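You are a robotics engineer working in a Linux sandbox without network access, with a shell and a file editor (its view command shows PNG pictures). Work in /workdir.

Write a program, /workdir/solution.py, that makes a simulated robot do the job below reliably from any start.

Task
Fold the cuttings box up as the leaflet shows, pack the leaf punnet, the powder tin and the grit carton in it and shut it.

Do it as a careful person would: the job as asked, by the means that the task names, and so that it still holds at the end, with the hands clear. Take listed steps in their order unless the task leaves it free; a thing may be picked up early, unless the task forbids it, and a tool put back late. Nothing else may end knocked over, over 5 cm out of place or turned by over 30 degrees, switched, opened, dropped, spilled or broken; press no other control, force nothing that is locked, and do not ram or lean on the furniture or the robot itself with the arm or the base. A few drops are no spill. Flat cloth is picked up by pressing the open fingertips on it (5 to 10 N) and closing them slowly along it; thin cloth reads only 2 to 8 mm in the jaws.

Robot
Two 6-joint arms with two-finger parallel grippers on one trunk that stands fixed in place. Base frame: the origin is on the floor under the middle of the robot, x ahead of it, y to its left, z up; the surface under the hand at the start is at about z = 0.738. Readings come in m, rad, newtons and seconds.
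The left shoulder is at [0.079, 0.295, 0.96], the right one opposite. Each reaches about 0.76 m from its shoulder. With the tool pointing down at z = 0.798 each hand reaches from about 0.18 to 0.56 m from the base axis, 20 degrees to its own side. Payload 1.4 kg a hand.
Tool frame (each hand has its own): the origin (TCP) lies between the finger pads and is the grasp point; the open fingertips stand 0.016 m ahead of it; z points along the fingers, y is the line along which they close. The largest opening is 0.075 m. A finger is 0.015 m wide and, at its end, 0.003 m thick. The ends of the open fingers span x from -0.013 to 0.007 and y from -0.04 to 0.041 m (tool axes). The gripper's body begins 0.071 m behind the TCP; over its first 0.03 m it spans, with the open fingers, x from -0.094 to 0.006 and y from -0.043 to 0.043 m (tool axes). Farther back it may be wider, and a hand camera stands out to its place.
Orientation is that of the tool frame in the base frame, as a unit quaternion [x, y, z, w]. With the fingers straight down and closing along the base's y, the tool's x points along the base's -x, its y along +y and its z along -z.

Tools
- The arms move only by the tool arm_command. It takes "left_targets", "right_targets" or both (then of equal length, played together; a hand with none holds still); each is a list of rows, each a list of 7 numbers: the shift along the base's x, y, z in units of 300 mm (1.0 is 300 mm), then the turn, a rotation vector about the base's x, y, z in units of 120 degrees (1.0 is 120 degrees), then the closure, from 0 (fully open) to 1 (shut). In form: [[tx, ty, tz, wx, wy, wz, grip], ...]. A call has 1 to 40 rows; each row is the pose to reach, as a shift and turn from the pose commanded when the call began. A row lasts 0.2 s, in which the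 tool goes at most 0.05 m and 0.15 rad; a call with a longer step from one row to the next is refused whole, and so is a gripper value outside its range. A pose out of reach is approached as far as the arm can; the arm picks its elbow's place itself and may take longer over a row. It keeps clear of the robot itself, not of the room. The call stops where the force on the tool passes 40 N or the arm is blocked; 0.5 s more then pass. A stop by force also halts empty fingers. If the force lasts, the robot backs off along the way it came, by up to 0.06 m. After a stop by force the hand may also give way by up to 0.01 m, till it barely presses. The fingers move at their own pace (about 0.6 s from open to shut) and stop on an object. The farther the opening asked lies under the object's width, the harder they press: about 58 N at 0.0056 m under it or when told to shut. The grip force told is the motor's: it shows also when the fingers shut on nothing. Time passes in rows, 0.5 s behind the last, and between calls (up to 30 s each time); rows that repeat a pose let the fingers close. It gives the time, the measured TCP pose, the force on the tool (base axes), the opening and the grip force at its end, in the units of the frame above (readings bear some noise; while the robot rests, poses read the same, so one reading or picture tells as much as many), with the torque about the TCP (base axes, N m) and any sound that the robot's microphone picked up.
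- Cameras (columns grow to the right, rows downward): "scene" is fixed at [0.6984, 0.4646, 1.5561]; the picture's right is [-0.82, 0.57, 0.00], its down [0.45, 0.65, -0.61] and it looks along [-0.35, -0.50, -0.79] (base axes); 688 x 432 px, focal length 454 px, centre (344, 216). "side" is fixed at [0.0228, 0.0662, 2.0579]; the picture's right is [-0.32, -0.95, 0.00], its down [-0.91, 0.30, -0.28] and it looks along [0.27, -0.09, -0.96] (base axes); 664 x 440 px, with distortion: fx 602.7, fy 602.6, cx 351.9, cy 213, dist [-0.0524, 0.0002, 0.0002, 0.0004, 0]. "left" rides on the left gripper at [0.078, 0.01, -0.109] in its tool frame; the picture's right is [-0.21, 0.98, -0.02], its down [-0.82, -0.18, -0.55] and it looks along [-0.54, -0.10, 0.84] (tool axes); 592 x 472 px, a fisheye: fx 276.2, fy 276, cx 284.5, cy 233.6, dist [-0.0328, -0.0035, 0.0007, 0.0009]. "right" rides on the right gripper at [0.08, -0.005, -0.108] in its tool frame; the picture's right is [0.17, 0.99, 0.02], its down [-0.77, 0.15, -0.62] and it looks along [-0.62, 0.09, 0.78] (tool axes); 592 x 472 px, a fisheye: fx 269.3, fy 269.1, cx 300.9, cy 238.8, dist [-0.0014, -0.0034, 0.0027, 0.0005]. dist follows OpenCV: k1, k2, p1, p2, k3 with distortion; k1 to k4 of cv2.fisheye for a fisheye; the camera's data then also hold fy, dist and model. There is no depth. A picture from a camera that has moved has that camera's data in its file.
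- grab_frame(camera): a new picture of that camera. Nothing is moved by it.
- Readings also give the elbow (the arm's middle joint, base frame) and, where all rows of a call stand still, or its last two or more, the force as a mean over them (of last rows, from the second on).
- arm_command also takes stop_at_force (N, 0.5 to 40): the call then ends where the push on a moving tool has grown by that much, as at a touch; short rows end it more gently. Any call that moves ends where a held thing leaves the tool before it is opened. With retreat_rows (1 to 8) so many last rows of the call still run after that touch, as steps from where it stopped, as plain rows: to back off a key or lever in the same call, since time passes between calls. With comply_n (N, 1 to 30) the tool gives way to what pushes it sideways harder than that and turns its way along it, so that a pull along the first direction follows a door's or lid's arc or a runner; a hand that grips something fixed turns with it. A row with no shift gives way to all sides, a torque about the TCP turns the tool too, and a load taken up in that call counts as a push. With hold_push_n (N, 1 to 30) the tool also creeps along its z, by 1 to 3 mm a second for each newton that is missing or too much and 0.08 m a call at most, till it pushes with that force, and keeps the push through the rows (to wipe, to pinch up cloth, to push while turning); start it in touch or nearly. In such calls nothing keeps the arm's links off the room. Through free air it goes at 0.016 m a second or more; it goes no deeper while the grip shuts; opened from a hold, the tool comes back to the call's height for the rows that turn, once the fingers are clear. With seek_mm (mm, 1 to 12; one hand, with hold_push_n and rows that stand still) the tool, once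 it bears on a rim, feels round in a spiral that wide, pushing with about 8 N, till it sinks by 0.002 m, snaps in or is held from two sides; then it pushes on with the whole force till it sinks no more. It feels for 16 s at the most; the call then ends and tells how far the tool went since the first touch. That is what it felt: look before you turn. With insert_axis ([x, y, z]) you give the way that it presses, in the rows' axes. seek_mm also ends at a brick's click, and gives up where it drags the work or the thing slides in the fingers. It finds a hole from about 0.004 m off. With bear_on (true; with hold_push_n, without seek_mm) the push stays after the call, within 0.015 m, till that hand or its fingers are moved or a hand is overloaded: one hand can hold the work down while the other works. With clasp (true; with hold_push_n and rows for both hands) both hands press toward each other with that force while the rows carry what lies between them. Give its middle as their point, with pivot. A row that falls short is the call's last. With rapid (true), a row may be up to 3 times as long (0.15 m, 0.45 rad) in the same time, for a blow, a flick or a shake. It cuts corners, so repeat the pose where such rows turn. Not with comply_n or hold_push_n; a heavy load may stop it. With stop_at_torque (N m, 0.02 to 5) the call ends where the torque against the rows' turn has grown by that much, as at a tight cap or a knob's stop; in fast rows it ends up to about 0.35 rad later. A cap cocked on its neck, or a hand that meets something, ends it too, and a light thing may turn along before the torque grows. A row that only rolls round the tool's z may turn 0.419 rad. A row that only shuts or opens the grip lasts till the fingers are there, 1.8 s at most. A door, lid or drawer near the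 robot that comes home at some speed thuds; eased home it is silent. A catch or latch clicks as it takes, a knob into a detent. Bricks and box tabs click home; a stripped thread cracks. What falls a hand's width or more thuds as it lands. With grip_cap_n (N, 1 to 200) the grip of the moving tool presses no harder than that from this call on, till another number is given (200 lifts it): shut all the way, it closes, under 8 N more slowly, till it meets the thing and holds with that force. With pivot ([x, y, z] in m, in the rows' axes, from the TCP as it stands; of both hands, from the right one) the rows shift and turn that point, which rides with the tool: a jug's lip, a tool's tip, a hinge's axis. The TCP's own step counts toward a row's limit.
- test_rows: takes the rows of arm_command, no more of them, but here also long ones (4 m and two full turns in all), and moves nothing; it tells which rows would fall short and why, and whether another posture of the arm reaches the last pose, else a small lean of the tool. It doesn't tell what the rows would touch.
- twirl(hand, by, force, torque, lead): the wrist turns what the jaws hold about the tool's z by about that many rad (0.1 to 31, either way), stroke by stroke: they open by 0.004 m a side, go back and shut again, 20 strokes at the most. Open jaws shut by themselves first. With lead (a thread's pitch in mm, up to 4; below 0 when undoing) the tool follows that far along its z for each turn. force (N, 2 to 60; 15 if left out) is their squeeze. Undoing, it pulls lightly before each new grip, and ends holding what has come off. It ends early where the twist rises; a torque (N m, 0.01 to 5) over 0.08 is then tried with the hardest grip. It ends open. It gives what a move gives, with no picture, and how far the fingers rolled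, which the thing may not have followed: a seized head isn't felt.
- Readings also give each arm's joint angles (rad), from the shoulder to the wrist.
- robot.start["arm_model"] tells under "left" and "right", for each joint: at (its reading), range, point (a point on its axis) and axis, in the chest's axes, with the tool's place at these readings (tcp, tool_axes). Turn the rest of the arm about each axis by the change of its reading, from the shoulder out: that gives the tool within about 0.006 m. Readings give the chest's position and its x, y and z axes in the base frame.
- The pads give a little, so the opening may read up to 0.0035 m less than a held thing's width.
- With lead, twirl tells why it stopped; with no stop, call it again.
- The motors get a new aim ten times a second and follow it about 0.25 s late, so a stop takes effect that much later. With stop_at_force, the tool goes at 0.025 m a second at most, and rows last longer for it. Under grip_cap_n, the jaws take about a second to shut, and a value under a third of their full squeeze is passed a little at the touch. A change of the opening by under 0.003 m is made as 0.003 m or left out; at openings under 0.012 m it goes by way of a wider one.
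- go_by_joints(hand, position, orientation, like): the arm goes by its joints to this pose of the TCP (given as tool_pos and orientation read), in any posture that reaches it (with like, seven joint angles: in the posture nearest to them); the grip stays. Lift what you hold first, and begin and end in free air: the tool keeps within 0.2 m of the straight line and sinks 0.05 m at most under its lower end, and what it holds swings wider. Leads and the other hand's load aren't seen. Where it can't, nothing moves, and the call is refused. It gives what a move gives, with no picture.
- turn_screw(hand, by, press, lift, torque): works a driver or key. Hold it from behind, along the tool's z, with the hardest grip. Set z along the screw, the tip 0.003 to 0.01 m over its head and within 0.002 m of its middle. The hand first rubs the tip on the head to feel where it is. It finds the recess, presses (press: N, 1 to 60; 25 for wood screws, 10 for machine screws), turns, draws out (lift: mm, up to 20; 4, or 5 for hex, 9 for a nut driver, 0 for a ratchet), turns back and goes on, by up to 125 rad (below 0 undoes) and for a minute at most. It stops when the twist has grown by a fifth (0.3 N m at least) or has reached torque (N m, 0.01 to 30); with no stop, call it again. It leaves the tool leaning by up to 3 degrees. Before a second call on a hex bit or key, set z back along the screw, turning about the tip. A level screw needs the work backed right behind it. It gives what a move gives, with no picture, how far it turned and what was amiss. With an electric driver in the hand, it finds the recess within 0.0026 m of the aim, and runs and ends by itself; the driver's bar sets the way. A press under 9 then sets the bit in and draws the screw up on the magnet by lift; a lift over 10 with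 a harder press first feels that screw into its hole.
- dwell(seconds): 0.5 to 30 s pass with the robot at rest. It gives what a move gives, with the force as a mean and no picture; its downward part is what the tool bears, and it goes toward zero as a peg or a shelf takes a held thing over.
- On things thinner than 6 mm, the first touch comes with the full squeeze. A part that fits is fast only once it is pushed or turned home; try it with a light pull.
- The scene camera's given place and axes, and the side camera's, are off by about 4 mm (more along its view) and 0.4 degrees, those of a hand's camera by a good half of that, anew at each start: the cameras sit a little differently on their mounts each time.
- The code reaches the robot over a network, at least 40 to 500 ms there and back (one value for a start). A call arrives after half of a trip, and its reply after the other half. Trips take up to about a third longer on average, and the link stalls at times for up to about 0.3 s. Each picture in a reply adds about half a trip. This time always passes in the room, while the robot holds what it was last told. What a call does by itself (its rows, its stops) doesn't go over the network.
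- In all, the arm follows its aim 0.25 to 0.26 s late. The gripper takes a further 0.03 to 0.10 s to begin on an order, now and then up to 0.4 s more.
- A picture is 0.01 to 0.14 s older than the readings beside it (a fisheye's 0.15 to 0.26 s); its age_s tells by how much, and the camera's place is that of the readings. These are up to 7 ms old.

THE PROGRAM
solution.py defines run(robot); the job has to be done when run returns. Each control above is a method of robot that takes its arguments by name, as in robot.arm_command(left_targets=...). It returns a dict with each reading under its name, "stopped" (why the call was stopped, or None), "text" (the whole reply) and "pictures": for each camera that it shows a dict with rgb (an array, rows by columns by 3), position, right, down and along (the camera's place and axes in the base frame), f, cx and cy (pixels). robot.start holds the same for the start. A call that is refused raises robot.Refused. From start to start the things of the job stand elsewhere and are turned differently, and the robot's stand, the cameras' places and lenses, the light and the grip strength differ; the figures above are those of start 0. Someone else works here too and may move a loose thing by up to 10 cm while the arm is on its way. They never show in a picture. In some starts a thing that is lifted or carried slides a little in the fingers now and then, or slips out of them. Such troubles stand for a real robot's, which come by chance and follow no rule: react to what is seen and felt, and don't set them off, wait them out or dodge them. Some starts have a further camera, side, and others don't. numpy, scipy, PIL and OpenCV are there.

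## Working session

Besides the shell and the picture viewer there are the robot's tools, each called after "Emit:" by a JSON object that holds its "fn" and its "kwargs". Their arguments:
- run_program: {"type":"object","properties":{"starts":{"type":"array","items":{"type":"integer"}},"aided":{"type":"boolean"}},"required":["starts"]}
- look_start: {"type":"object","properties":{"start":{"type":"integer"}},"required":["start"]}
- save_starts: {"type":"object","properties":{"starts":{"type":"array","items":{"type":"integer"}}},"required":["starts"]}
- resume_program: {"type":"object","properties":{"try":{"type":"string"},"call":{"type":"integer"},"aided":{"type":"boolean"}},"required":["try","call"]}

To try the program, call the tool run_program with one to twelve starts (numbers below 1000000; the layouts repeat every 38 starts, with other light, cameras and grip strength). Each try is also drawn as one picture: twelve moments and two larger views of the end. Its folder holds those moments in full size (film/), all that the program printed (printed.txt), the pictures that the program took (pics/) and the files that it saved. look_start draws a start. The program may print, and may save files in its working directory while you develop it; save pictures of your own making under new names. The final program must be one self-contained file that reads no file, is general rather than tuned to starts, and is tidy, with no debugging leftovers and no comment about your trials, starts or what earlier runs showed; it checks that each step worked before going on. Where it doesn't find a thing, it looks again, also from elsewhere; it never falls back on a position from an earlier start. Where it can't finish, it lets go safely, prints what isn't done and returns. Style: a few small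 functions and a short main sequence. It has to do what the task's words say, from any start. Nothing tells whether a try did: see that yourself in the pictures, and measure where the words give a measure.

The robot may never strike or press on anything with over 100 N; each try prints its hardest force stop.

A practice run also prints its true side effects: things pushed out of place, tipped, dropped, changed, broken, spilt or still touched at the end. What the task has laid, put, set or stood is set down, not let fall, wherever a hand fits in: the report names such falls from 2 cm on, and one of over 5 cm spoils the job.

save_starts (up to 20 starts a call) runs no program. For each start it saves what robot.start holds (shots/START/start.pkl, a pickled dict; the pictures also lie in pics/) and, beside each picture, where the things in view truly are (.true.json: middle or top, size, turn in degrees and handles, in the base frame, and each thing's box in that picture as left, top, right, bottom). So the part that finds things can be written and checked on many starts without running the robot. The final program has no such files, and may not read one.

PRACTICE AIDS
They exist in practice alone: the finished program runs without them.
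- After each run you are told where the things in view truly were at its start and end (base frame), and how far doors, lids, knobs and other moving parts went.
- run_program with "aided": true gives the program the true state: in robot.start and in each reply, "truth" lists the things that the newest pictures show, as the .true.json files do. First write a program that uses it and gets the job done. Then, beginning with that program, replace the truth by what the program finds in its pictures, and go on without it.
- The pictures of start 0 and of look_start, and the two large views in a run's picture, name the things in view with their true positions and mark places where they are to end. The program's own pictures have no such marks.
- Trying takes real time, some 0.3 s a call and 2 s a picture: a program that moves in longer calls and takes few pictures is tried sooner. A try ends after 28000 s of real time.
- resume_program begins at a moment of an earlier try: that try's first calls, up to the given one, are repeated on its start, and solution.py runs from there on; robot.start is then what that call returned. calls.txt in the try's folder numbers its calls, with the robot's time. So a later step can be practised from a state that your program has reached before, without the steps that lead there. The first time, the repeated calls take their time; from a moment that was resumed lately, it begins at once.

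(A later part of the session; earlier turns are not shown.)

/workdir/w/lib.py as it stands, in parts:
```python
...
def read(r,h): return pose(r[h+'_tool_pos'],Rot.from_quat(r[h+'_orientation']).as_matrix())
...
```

Emit:
{"fn": "run_program", "kwargs": {"starts": [21,22,28,34,36,37], "aided": true}}

```text
start 21: the program ran to its end; ended at 889 s after 347 calls; force stops 0; side effects: none; picture: runs/076_start21/film.png
truly, at the start (base frame, m): cuttings box middle [0.402, 0.113, 0.732], turned 7.0 degrees; leaf punnet middle [0.273, -0.068, 0.741], turned 101.0 degrees; cuttings box inside top [0.402, 0.115, 0.733], turned 7.0 degrees; powder tin middle [0.227, 0.279, 0.741], turned -155.0 degrees; grit carton middle [0.29, -0.22, 0.74], turned 4.0 degrees; cuttings box left front ear middle [0.308, 0.005, 0.732], turned to -0.0 degrees (shut 90.0, open 0.0); cuttings box inner wall middle [0.421, -0.038, 0.732], turned to -0.0 degrees (shut 90.0, open 0.0); cuttings box wall top middle [0.418, -0.01, 0.732], turned to -0.0 degrees (shut 90.0, open 0.0); cuttings box back wall middle [0.39, 0.207, 0.732], turned to -0.0 degrees (shut 90.0, open 0.0); cuttings box left back ear middle [0.284, 0.193, 0.732], turned to 0.0 degrees (shut 90.0, open 0.0); cuttings box front wall middle [0.414, 0.019, 0.732], turned to -0.0 degrees (shut 90.0, open 0.0); cuttings box left lid wing middle [0.283, 0.287, 0.732], turned to 0.0 degrees (shut 90.0, open 0.0); cuttings box lid middle [0.379, 0.296, 0.732], turned to 0.0 degrees (shut 90.0, open 0.0); cuttings box left side middle [0.296, 0.099, 0.732], turned to -0.0 degrees (shut 90.0, open 0.0); cuttings box right back ear middle [0.496, 0.22, 0.732], turned to 0.0 degrees (shut 90.0, open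 0.0); cuttings box right lid wing middle [0.474, 0.311, 0.732], turned to 0.0 degrees (shut 90.0, open 0.0)
truly, at the end (base frame, m): cuttings box middle [0.38, -0.049, 0.732], turned -1.0 degrees; leaf punnet middle [0.413, -0.044, 0.744], turned 88.0 degrees; powder tin middle [0.346, -0.023, 0.744], turned 122.0 degrees; grit carton middle [0.348, -0.072, 0.743], turned -1.0 degrees; cuttings box wall top middle [0.379, -0.115, 0.783], turned to 86.7 degrees (shut 90.0, open 0.0); cuttings box front wall middle [0.379, -0.119, 0.757], turned to 89.4 degrees (shut 90.0, open 0.0); cuttings box left front ear middle [0.326, -0.115, 0.757], turned to 89.6 degrees (shut 90.0, open 0.0); cuttings box inner wall middle [0.379, -0.112, 0.758], turned to 92.4 degrees (shut 90.0, open 0.0); cuttings box lid flap middle [0.379, -0.107, 0.757], turned to 85.2 degrees (shut 90.0, open 0.0); cuttings box right front ear middle [0.431, -0.116, 0.757], turned to 89.6 degrees (shut 90.0, open 0.0); cuttings box lid middle [0.38, -0.042, 0.78], turned to 94.6 degrees (shut 90.0, open 0.0); cuttings box left side middle [0.298, -0.048, 0.757], turned to 89.7 degrees (shut 90.0, open 0.0); cuttings box left lid wing middle [0.303, -0.044, 0.761], turned to 90.0 degrees (shut 90.0, open 0.0); cuttings box right side middle [0.461, -0.05, 0.757], turned to 89.7 degrees (shut 90.0, open 0.0); cuttings box back wall middle [0.38, 0.021, 0.757], turned to 87.7 degrees (shut 90.0, open 0.0); cuttings box left back ear middle [0.327, 0.017, 0.757], turned to 89.5 degrees (shut 90.0, open 0.0)
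truly, parts that move: cuttings box left front ear turns from 90 (shut) to 0 (open) degrees: -0 at the start, -50.2 to 143 on the way, 89.6 at the end; cuttings box inner wall turns from 90 (shut) to 0 (open) degrees: -0 at the start, -0 to 118.6 on the way, 92.4 at the end; cuttings box wall top turns from 90 (shut) to 0 (open) degrees: -0 at the start, -0 to 97.4 on the way, 86.7 at the end; cuttings box back wall turns from 90 (shut) to 0 (open) degrees: -0 at the start, -2.4 to 90.5 on the way, 87.7 at the end; cuttings box left back ear turns from 90 (shut) to 0 (open) degrees: 0 at the start, -50.2 to 142.8 on the way, 89.5 at the end; cuttings box front wall turns from 90 (shut) to 0 (open) degrees: -0 at the start, -0.1 to 90.5 on the way, 89.4 at the end; cuttings box left lid wing turns from 90 (shut) to 0 (open) degrees: 0 at the start, 0 to 172 on the way, 90 at the end; cuttings box lid turns from 90 (shut) to 0 (open) degrees: 0 at the start, -0.9 to 94.6 on the way, 94.6 at the end
The box is folded, packed and shut.

start 22: the program ran to its end; ended at 978 s after 345 calls; force stops 0; side effects: none; picture: runs/076_start22/film.png
truly, at the start (base frame, m): cuttings box middle [0.454, -0.093, 0.75], turned -175.0 degrees; leaf punnet middle [0.393, 0.226, 0.76], turned -90.0 degrees; cuttings box inside top [0.454, -0.095, 0.752], turned -175.0 degrees; powder tin middle [0.298, 0.106, 0.76], turned 160.0 degrees; grit carton middle [0.305, -0.398, 0.759], turned -39.0 degrees; cuttings box right side middle [0.347, -0.103, 0.75], turned to -0.0 degrees (shut 90.0, open 0.0); cuttings box right back ear middle [0.355, -0.197, 0.75], turned to 0.0 degrees (shut 90.0, open 0.0); cuttings box right front ear middle [0.339,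 -0.008, 0.75], turned to -0.0 degrees (shut 90.0, open 0.0); cuttings box right lid wing middle [0.374, -0.288, 0.75], turned to 0.0 degrees (shut 90.0, open 0.0); cuttings box inner wall middle [0.44, 0.058, 0.75], turned to -0.0 degrees (shut 90.0, open 0.0); cuttings box back wall middle [0.462, -0.188, 0.75], turned to -0.0 degrees (shut 90.0, open 0.0); cuttings box wall top middle [0.443, 0.03, 0.75], turned to -0.0 degrees (shut 90.0, open 0.0); cuttings box front wall middle [0.445, 0.001, 0.75], turned to -0.0 degrees (shut 90.0, open 0.0); cuttings box lid middle [0.47, -0.277, 0.75], turned to 0.0 degrees (shut 90.0, open 0.0); cuttings box left side middle [0.56, -0.084, 0.75], turned to -0.0 degrees (shut 90.0, open 0.0); cuttings box left back ear middle [0.568, -0.178, 0.75], turned to 0.0 degrees (shut 90.0, open 0.0)
truly, at the end (base frame, m): cuttings box middle [0.375, 0.047, 0.75], turned 180.0 degrees; leaf punnet middle [0.41, 0.045, 0.763], turned -89.0 degrees; cuttings box inside top [0.375, 0.045, 0.752], turned 180.0 degrees; powder tin middle [0.34, 0.077, 0.763], turned 103.0 degrees; grit carton middle [0.345, 0.025, 0.762], turned 0.0 degrees; cuttings box wall top middle [0.376, 0.113, 0.802], turned to 87.3 degrees (shut 90.0, open 0.0); cuttings box front wall middle [0.376, 0.116, 0.776], turned to 89.4 degrees (shut 90.0, open 0.0); cuttings box right front ear middle [0.323, 0.113, 0.776], turned to 89.6 degrees (shut 90.0, open 0.0); cuttings box inner wall middle [0.376, 0.109, 0.776], turned to 91.9 degrees (shut 90.0, open 0.0); cuttings box lid flap middle [0.376, 0.104, 0.776], turned to 85.7 degrees (shut 90.0, open 0.0); cuttings box left front ear middle [0.428, 0.112, 0.776], turned to 89.6 degrees (shut 90.0, open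 0.0); cuttings box lid middle [0.375, 0.04, 0.799], turned to 94.1 degrees (shut 90.0, open 0.0); cuttings box right side middle [0.294, 0.047, 0.776], turned to 89.7 degrees (shut 90.0, open 0.0); cuttings box right lid wing middle [0.298, 0.042, 0.78], turned to 90.3 degrees (shut 90.0, open 0.0); cuttings box left side middle [0.457, 0.046, 0.776], turned to 89.7 degrees (shut 90.0, open 0.0); cuttings box left lid wing middle [0.451, 0.042, 0.78], turned to 95.1 degrees (shut 90.0, open 0.0)
truly, parts that move: cuttings box right side turns from 90 (shut) to 0 (open) degrees: -0 at the start, -0 to 155 on the way, 89.7 at the end; cuttings box right back ear turns from 90 (shut) to 0 (open) degrees: 0 at the start, -59.5 to 142.9 on the way, 89.5 at the end; cuttings box right front ear turns from 90 (shut) to 0 (open) degrees: -0 at the start, -59.5 to 142.8 on the way, 89.6 at the end; cuttings box right lid wing turns from 90 (shut) to 0 (open) degrees: 0 at the start, 0 to 172 on the way, 90.3 at the end; cuttings box inner wall turns from 90 (shut) to 0 (open) degrees: -0 at the start, -0 to 113.2 on the way, 91.9 at the end; cuttings box back wall turns from 90 (shut) to 0 (open) degrees: -0 at the start, -1.1 to 90.5 on the way, 87.6 at the end; cuttings box wall top turns from 90 (shut) to 0 (open) degrees: -0 at the start, -0.5 to 97.5 on the way, 87.3 at the end; cuttings box front wall turns from 90 (shut) to 0 (open) degrees: -0 at the start, -0.1 to 90.5 on the way, 89.4 at the end
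The box is folded, packed and shut.

start 28: the program ran to its end; ended at 923 s after 359 calls; force stops 0; side effects: none; picture: runs/076_start28/film.png
truly, at the start (base frame, m): cuttings box middle [0.471, 0.107, 0.737], turned 167.0 degrees; leaf punnet middle [0.379, 0.304, 0.746], turned 21.0 degrees; cuttings box inside top [0.47, 0.105, 0.739], turned 167.0 degrees; powder tin middle [0.552, 0.447, 0.746], turned 114.0 degrees; grit carton middle [0.455, -0.226, 0.745], turned 27.0 degrees; cuttings box right lid wing middle [0.335, -0.054, 0.737], turned to 0.0 degrees (shut 90.0, open 0.0); cuttings box right back ear middle [0.345, 0.039, 0.737], turned to 0.0 degrees (shut 90.0, open 0.0); cuttings box lid middle [0.43, -0.073, 0.737], turned to -0.0 degrees (shut 90.0, open 0.0); cuttings box right front ear middle [0.387, 0.223, 0.737], turned to -0.0 degrees (shut 90.0, open 0.0); cuttings box lid flap middle [0.411, -0.156, 0.737], turned to 0.0 degrees (shut 90.0, open 0.0); cuttings box back wall middle [0.449, 0.014, 0.737], turned to -0.0 degrees (shut 90.0, open 0.0); cuttings box right side middle [0.366, 0.131, 0.737], turned to -0.0 degrees (shut 90.0, open 0.0); cuttings box front wall middle [0.492, 0.199, 0.737], turned to -0.0 degrees (shut 90.0, open 0.0); cuttings box wall top middle [0.498, 0.227, 0.737], turned to -0.0 degrees (shut 90.0, open 0.0); cuttings box inner wall middle [0.505, 0.255, 0.737], turned to -0.0 degrees (shut 90.0, open 0.0); cuttings box left lid wing middle [0.523, -0.097, 0.737], turned to 0.0 degrees (shut 90.0, open 0.0)
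truly, at the end (base frame, m): cuttings box middle [0.41, 0.045, 0.737], turned -179.0 degrees; cuttings box inside top [0.41, 0.043, 0.739], turned -179.0 degrees; powder tin middle [0.376, 0.073, 0.749], turned 10.0 degrees; grit carton middle [0.38, 0.021, 0.748], turned 1.0 degrees; cuttings box wall top middle [0.409, 0.111, 0.788], turned to 87.4 degrees (shut 90.0, open 0.0); cuttings box right front ear middle [0.357, 0.11, 0.763], turned to 89.6 degrees (shut 90.0, open 0.0); cuttings box front wall middle [0.409, 0.114, 0.763], turned to 89.4 degrees (shut 90.0, open 0.0); cuttings box inner wall middle [0.409, 0.107, 0.763], turned to 91.8 degrees (shut 90.0, open 0.0); cuttings box lid flap middle [0.409, 0.103, 0.762], turned to 85.3 degrees (shut 90.0, open 0.0); cuttings box left front ear middle [0.461, 0.112, 0.763], turned to 89.6 degrees (shut 90.0, open 0.0); cuttings box right side middle [0.328, 0.044, 0.763], turned to 89.7 degrees (shut 90.0, open 0.0); cuttings box lid middle [0.41, 0.038, 0.786], turned to 94.5 degrees (shut 90.0, open 0.0); cuttings box right lid wing middle [0.333, 0.039, 0.766], turned to 89.6 degrees (shut 90.0, open 0.0); cuttings box right back ear middle [0.358, -0.022, 0.763], turned to 89.5 degrees (shut 90.0, open 0.0); cuttings box back wall middle [0.411, -0.025, 0.763], turned to 87.7 degrees (shut 90.0, open 0.0); cuttings box left side middle [0.492, 0.046, 0.763], turned to 89.7 degrees (shut 90.0, open 0.0)
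truly, parts that move: cuttings box right lid wing turns from 90 (shut) to 0 (open) degrees: 0 at the start, -0.1 to 172 on the way, 89.6 at the end; cuttings box right back ear turns from 90 (shut) to 0 (open) degrees: 0 at the start, -49.5 to 142.9 on the way, 89.5 at the end; cuttings box lid turns from 90 (shut) to 0 (open) degrees: -0 at the start, -0.8 to 94.6 on the way, 94.5 at the end; cuttings box right front ear turns from 90 (shut) to 0 (open) degrees: -0 at the start, -49.5 to 142.9 on the way, 89.6 at the end; cuttings box lid flap turns from 90 (shut) to 0 (open) degrees: 0 at the start, 0 to 136.1 on the way, 85.3 at the end; cuttings box back wall turns from 90 (shut) to 0 (open) degrees: -0 at the start, -2.2 to 90.5 on the way, 87.7 at the end; cuttings box right side turns from 90 (shut) to 0 (open) degrees: -0 at the start, -0 to 152.2 on the way, 89.7 at the end; cuttings box front wall turns from 90 (shut) to 0 (open) degrees: -0 at the start, -0.1 to 90.5 on the way, 89.4 at the end
The box is folded, packed and shut.

start 34: the program ran to its end; ended at 846 s after 332 calls; force stops 0; side effects: none; picture: runs/076_start34/film.png
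truly, at the start (base frame, m): cuttings box middle [0.487, 0.015, 0.734], turned 173.0 degrees; leaf punnet middle [0.446, -0.424, 0.743], turned 23.0 degrees; cuttings box inside top [0.487, 0.013, 0.735], turned 173.0 degrees; powder tin middle [0.548, 0.298, 0.742], turned -131.0 degrees; grit carton middle [0.482, 0.395, 0.743], turned 149.0 degrees; cuttings box right back ear middle [0.37, -0.065, 0.734], turned to 0.0 degrees (shut 90.0, open 0.0); cuttings box right front ear middle [0.393, 0.123, 0.734], turned to -0.0 degrees (shut 90.0, open 0.0); cuttings box right lid wing middle [0.369, -0.159, 0.734], turned to 0.0 degrees (shut 90.0, open 0.0); cuttings box right side middle [0.381, 0.028, 0.734], turned to -0.0 degrees (shut 90.0, open 0.0); cuttings box back wall middle [0.476, -0.079, 0.734], turned to -0.0 degrees (shut 90.0, open 0.0); cuttings box wall top middle [0.503, 0.138, 0.734], turned to -0.0 degrees (shut 90.0, open 0.0); cuttings box front wall middle [0.499, 0.109, 0.734], turned to -0.0 degrees (shut 90.0, open 0.0); cuttings box inner wall middle [0.506, 0.166, 0.734], turned to -0.0 degrees (shut 90.0, open 0.0); cuttings box lid middle [0.465, -0.168, 0.734], turned to 0.0 degrees (shut 90.0, open 0.0); cuttings box lid flap middle [0.454, -0.252, 0.734], turned to 0.0 degrees (shut 90.0, open 0.0); cuttings box left lid wing middle [0.56, -0.183, 0.734], turned to 0.0 degrees (shut 90.0, open 0.0)
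truly, at the end (base frame, m): cuttings box middle [0.402, 0.058, 0.734], turned -179.0 degrees; leaf punnet middle [0.436, 0.059, 0.746], turned 93.0 degrees; cuttings box inside top [0.402, 0.056, 0.735], turned -179.0 degrees; powder tin middle [0.369, 0.088, 0.745], turned 141.0 degrees; grit carton middle [0.373, 0.034, 0.746], turned -180.0 degrees; cuttings box wall top middle [0.402, 0.124, 0.785], turned to 89.5 degrees (shut 90.0, open 0.0); cuttings box right front ear middle [0.349, 0.124, 0.759], turned to 89.6 degrees (shut 90.0, open 0.0); cuttings box front wall middle [0.402, 0.128, 0.759], turned to 89.4 degrees (shut 90.0, open 0.0); cuttings box inner wall middle [0.402, 0.12, 0.76], turned to 89.7 degrees (shut 90.0, open 0.0); cuttings box lid flap middle [0.402, 0.116, 0.759], turned to 85.4 degrees (shut 90.0, open 0.0); cuttings box left front ear middle [0.454, 0.125, 0.759], turned to 89.6 degrees (shut 90.0, open 0.0); cuttings box lid middle [0.402, 0.051, 0.782], turned to 94.4 degrees (shut 90.0, open 0.0); cuttings box right side middle [0.321, 0.057, 0.759], turned to 89.7 degrees (shut 90.0, open 0.0); cuttings box right lid wing middle [0.325, 0.053, 0.763], turned to 90.2 degrees (shut 90.0, open 0.0); cuttings box left side middle [0.484, 0.059, 0.759], turned to 89.7 degrees (shut 90.0, open 0.0); cuttings box left lid wing middle [0.478, 0.054, 0.763], turned to 94.4 degrees (shut 90.0, open 0.0)
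truly, parts that move: cuttings box right back ear turns from 90 (shut) to 0 (open) degrees: 0 at the start, -49.4 to 142.8 on the way, 89.5 at the end; cuttings box right front ear turns from 90 (shut) to 0 (open) degrees: -0 at the start, -49.4 to 143 on the way, 89.6 at the end; cuttings box right lid wing turns from 90 (shut) to 0 (open) degrees: 0 at the start, 0 to 172 on the way, 90.2 at the end; cuttings box right side turns from 90 (shut) to 0 (open) degrees: -0 at the start, -0 to 152.2 on the way, 89.7 at the end; cuttings box back wall turns from 90 (shut) to 0 (open) degrees: -0 at the start, -2.4 to 90.5 on the way, 87.9 at the end; cuttings box wall top turns from 90 (shut) to 0 (open) degrees: -0 at the start, -0.2 to 97.6 on the way, 89.5 at the end; cuttings box front wall turns from 90 (shut) to 0 (open) degrees: -0 at the start, -0.1 to 90.5 on the way, 89.4 at the end; cuttings box inner wall turns from 90 (shut) to 0 (open) degrees: -0 at the start, -0 to 111.8 on the way, 89.7 at the end
The box is folded, packed and shut.

start 36: the program ran to its end; ended at 948 s after 337 calls; force stops 0; side effects: none; picture: runs/076_start36/film.png
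truly, at the start (base frame, m): cuttings box middle [0.45, -0.024, 0.751], turned 43.0 degrees; leaf punnet middle [0.434, 0.347, 0.76], turned 147.0 degrees; cuttings box inside top [0.449, -0.023, 0.753], turned 43.0 degrees; powder tin middle [0.311, -0.272, 0.76], turned 28.0 degrees; grit carton middle [0.362, 0.253, 0.759], turned -13.0 degrees; cuttings box left back ear middle [0.308, -0.028, 0.751], turned to 0.0 degrees (shut 90.0, open 0.0); cuttings box lid flap middle [0.267, 0.173, 0.751], turned to 0.0 degrees (shut 90.0, open 0.0); cuttings box right lid wing middle [0.393, 0.178, 0.751], turned to 0.0 degrees (shut 90.0, open 0.0); cuttings box left side middle [0.372, -0.097, 0.751], turned to -0.0 degrees (shut 90.0, open 0.0); cuttings box lid middle [0.325, 0.11, 0.751], turned to 0.0 degrees (shut 90.0, open 0.0); cuttings box left lid wing middle [0.252, 0.047, 0.751], turned to 0.0 degrees (shut 90.0, open 0.0); cuttings box back wall middle [0.386, 0.045, 0.751], turned to -0.0 degrees (shut 90.0, open 0.0); cuttings box right back ear middle [0.464, 0.117, 0.751], turned to 0.0 degrees (shut 90.0, open 0.0); cuttings box left front ear middle [0.437, -0.167, 0.751], turned to -0.0 degrees (shut 90.0, open 0.0); cuttings box front wall middle [0.515, -0.094, 0.751], turned to -0.0 degrees (shut 90.0, open 0.0); cuttings box right side middle [0.529, 0.049, 0.751], turned to -0.0 degrees (shut 90.0, open 0.0)
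truly, at the end (base frame, m): cuttings box middle [0.375, -0.053, 0.751], turned -1.0 degrees; leaf punnet middle [0.411, -0.056, 0.763], turned 88.0 degrees; cuttings box inside top [0.375, -0.051, 0.753], turned -1.0 degrees; powder tin middle [0.337, -0.078, 0.763], turned 118.0 degrees; grit carton middle [0.345, -0.027, 0.762], turned -3.0 degrees; cuttings box wall top middle [0.374, -0.119, 0.803], turned to 86.8 degrees (shut 90.0, open 0.0); cuttings box front wall middle [0.374, -0.122, 0.777], turned to 89.4 degrees (shut 90.0, open 0.0); cuttings box left front ear middle [0.322, -0.118, 0.777], turned to 89.6 degrees (shut 90.0, open 0.0); cuttings box inner wall middle [0.374, -0.115, 0.778], turned to 92.4 degrees (shut 90.0, open 0.0); cuttings box lid flap middle [0.374, -0.111, 0.775], turned to 84.5 degrees (shut 90.0, open 0.0); cuttings box right front ear middle [0.426, -0.12, 0.777], turned to 89.6 degrees (shut 90.0, open 0.0); cuttings box lid middle [0.375, -0.046, 0.799], turned to 95.2 degrees (shut 90.0, open 0.0); cuttings box left side middle [0.293, -0.052, 0.777], turned to 89.9 degrees (shut 90.0, open 0.0); cuttings box left lid wing middle [0.298, -0.047, 0.78], turned to 89.8 degrees (shut 90.0, open 0.0); cuttings box right side middle [0.456, -0.054, 0.777], turned to 89.8 degrees (shut 90.0, open 0.0); cuttings box right lid wing middle [0.45, -0.049, 0.78], turned to 94.8 degrees (shut 90.0, open 0.0)
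truly, parts that move: cuttings box left back ear turns from 90 (shut) to 0 (open) degrees: 0 at the start, -63.2 to 142.6 on the way, 90 at the end; cuttings box lid flap turns from 90 (shut) to 0 (open) degrees: 0 at the start, 0 to 135.3 on the way, 84.5 at the end; cuttings box right lid wing turns from 90 (shut) to 0 (open) degrees: 0 at the start, 0 to 172 on the way, 94.8 at the end; cuttings box left side turns from 90 (shut) to 0 (open) degrees: -0 at the start, -0 to 156.1 on the way, 89.9 at the end; cuttings box lid turns from 90 (shut) to 0 (open) degrees: 0 at the start, -0.8 to 95.2 on the way, 95.2 at the end; cuttings box left lid wing turns from 90 (shut) to 0 (open) degrees: 0 at the start, 0 to 172 on the way, 89.8 at the end; cuttings box back wall turns from 90 (shut) to 0 (open) degrees: -0 at the start, -1.4 to 90.5 on the way, 88.1 at the end; cuttings box right back ear turns from 90 (shut) to 0 (open) degrees: 0 at the start, -71.5 to 143.5 on the way, 90 at the end
The box is folded, packed and shut.

start 37: the program ran to its end; ended at 875 s after 322 calls; force stops 0; side effects: none; picture: runs/076_start37/film.png
truly, at the start (base frame, m): cuttings box middle [0.396, -0.005, 0.744], turned 141.0 degrees; leaf punnet middle [0.262, 0.27, 0.753], turned -132.0 degrees; cuttings box inside top [0.395, -0.006, 0.745], turned 141.0 degrees; powder tin middle [0.412, -0.409, 0.753], turned -28.0 degrees; grit carton middle [0.451, 0.334, 0.752], turned -150.0 degrees; cuttings box lid middle [0.279, -0.147, 0.744], turned to 0.0 degrees (shut 90.0, open 0.0); cuttings box back wall middle [0.336, -0.078, 0.744], turned to -0.0 degrees (shut 90.0, open 0.0); cuttings box right side middle [0.314, 0.063, 0.744], turned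 to -0.0 degrees (shut 90.0, open 0.0); cuttings box right front ear middle [0.374, 0.136, 0.744], turned to -0.0 degrees (shut 90.0, open 0.0); cuttings box left lid wing middle [0.352, -0.211, 0.744], turned to 0.0 degrees (shut 90.0, open 0.0); cuttings box right lid wing middle [0.203, -0.088, 0.744], turned to 0.0 degrees (shut 90.0, open 0.0); cuttings box left back ear middle [0.419, -0.146, 0.744], turned to 0.0 degrees (shut 90.0, open 0.0); cuttings box lid flap middle [0.225, -0.213, 0.744], turned to 0.0 degrees (shut 90.0, open 0.0); cuttings box right back ear middle [0.254, -0.01, 0.744], turned to 0.0 degrees (shut 90.0, open 0.0); cuttings box front wall middle [0.457, 0.068, 0.744], turned to -0.0 degrees (shut 90.0, open 0.0); cuttings box wall top middle [0.475, 0.091, 0.744], turned to -0.0 degrees (shut 90.0, open 0.0)
truly, at the end (base frame, m): cuttings box middle [0.374, 0.055, 0.744], turned -178.0 degrees; leaf punnet middle [0.411, 0.056, 0.756], turned 93.0 degrees; cuttings box inside top [0.374, 0.053, 0.745], turned -178.0 degrees; grit carton middle [0.342, 0.079, 0.755], turned -177.0 degrees; cuttings box wall top middle [0.372, 0.121, 0.795], turned to 87.3 degrees (shut 90.0, open 0.0); cuttings box front wall middle [0.372, 0.124, 0.769], turned to 89.4 degrees (shut 90.0, open 0.0); cuttings box inner wall middle [0.372, 0.117, 0.77], turned to 91.9 degrees (shut 90.0, open 0.0); cuttings box right front ear middle [0.319, 0.118, 0.769], turned to 89.6 degrees (shut 90.0, open 0.0); cuttings box left front ear middle [0.424, 0.123, 0.769], turned to 89.6 degrees (shut 90.0, open 0.0); cuttings box lid flap middle [0.372, 0.112, 0.767], turned to 84.5 degrees (shut 90.0, open 0.0); cuttings box lid middle [0.375, 0.048, 0.791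], turned to 95.2 degrees (shut 90.0, open 0.0); cuttings box right side middle [0.293, 0.051, 0.769], turned to 89.8 degrees (shut 90.0, open 0.0); cuttings box right lid wing middle [0.298, 0.047, 0.772], turned to 90.3 degrees (shut 90.0, open 0.0); cuttings box left side middle [0.456, 0.058, 0.769], turned to 89.8 degrees (shut 90.0, open 0.0); cuttings box left lid wing middle [0.45, 0.053, 0.772], turned to 94.5 degrees (shut 90.0, open 0.0); cuttings box back wall middle [0.377, -0.015, 0.769], turned to 87.7 degrees (shut 90.0, open 0.0)
truly, parts that move: cuttings box lid turns from 90 (shut) to 0 (open) degrees: 0 at the start, -0.9 to 95.2 on the way, 95.2 at the end; cuttings box back wall turns from 90 (shut) to 0 (open) degrees: -0 at the start, -1.2 to 90.5 on the way, 87.7 at the end; cuttings box right side turns from 90 (shut) to 0 (open) degrees: -0 at the start, -0 to 155.1 on the way, 89.8 at the end; cuttings box right front ear turns from 90 (shut) to 0 (open) degrees: -0 at the start, -59.9 to 142.9 on the way, 89.6 at the end; cuttings box left lid wing turns from 90 (shut) to 0 (open) degrees: 0 at the start, 0 to 172 on the way, 94.5 at the end; cuttings box right lid wing turns from 90 (shut) to 0 (open) degrees: 0 at the start, 0 to 172 on the way, 90.3 at the end; cuttings box left back ear turns from 90 (shut) to 0 (open) degrees: 0 at the start, -70.1 to 142.7 on the way, 89.8 at the end; cuttings box lid flap turns from 90 (shut) to 0 (open) degrees: 0 at the start, 0 to 133.7 on the way, 84.5 at the end
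The box is folded, packed and shut.
```

```bash
cd /workdir && ./mk; cp w/main.py solution.py && wc solution.py && python -c "import ast;ast.parse(open('solution.py').read())" && grep -n "open(\|truth\|np.load\|imread\|imwrite" solution.py; ./sm 076 | head -40
```

```text
 1253  7709 59857 solution.py
start21 layin@0:sppppppdL sides@108:L ears@139:LL front@175:L wings@212:L packi@252:ppppppL back@309:L END The box is folded, packed and shut.
start22 layin@0:sppppddL sides@106:L ears@137:LL front@173:L wings@210:L packi@250:ppppppL back@307:L END The box is folded, packed and shut.
start28 layin@0:sppppppddL sides@118:L ears@150:LL front@186:L wings@223:L packi@264:ppppppL back@321:L END The box is folded, packed and shut.
start34 layin@0:sppddL sides@94:L ears@125:LL front@161:L wings@197:L packi@237:ppppppL back@294:L END The box is folded, packed and shut.
start36 layin@0:sppppdL sides@97:L ears@128:LL front@164:L wings@202:L packi@242:ppppppL back@299:L END The box is folded, packed and shut.
start37 layin@0:ppdL sides@84:L ears@115:LL front@151:L wings@187:L packi@227:ppppppL back@284:L END The box is folded, packed and shut.
```

```bash
cd /workdir && cmp w/main.py solution.py && echo same && ls runs | tail -5
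```

```text
same
076_start22
076_start28
076_start34
076_start36
076_start37
```

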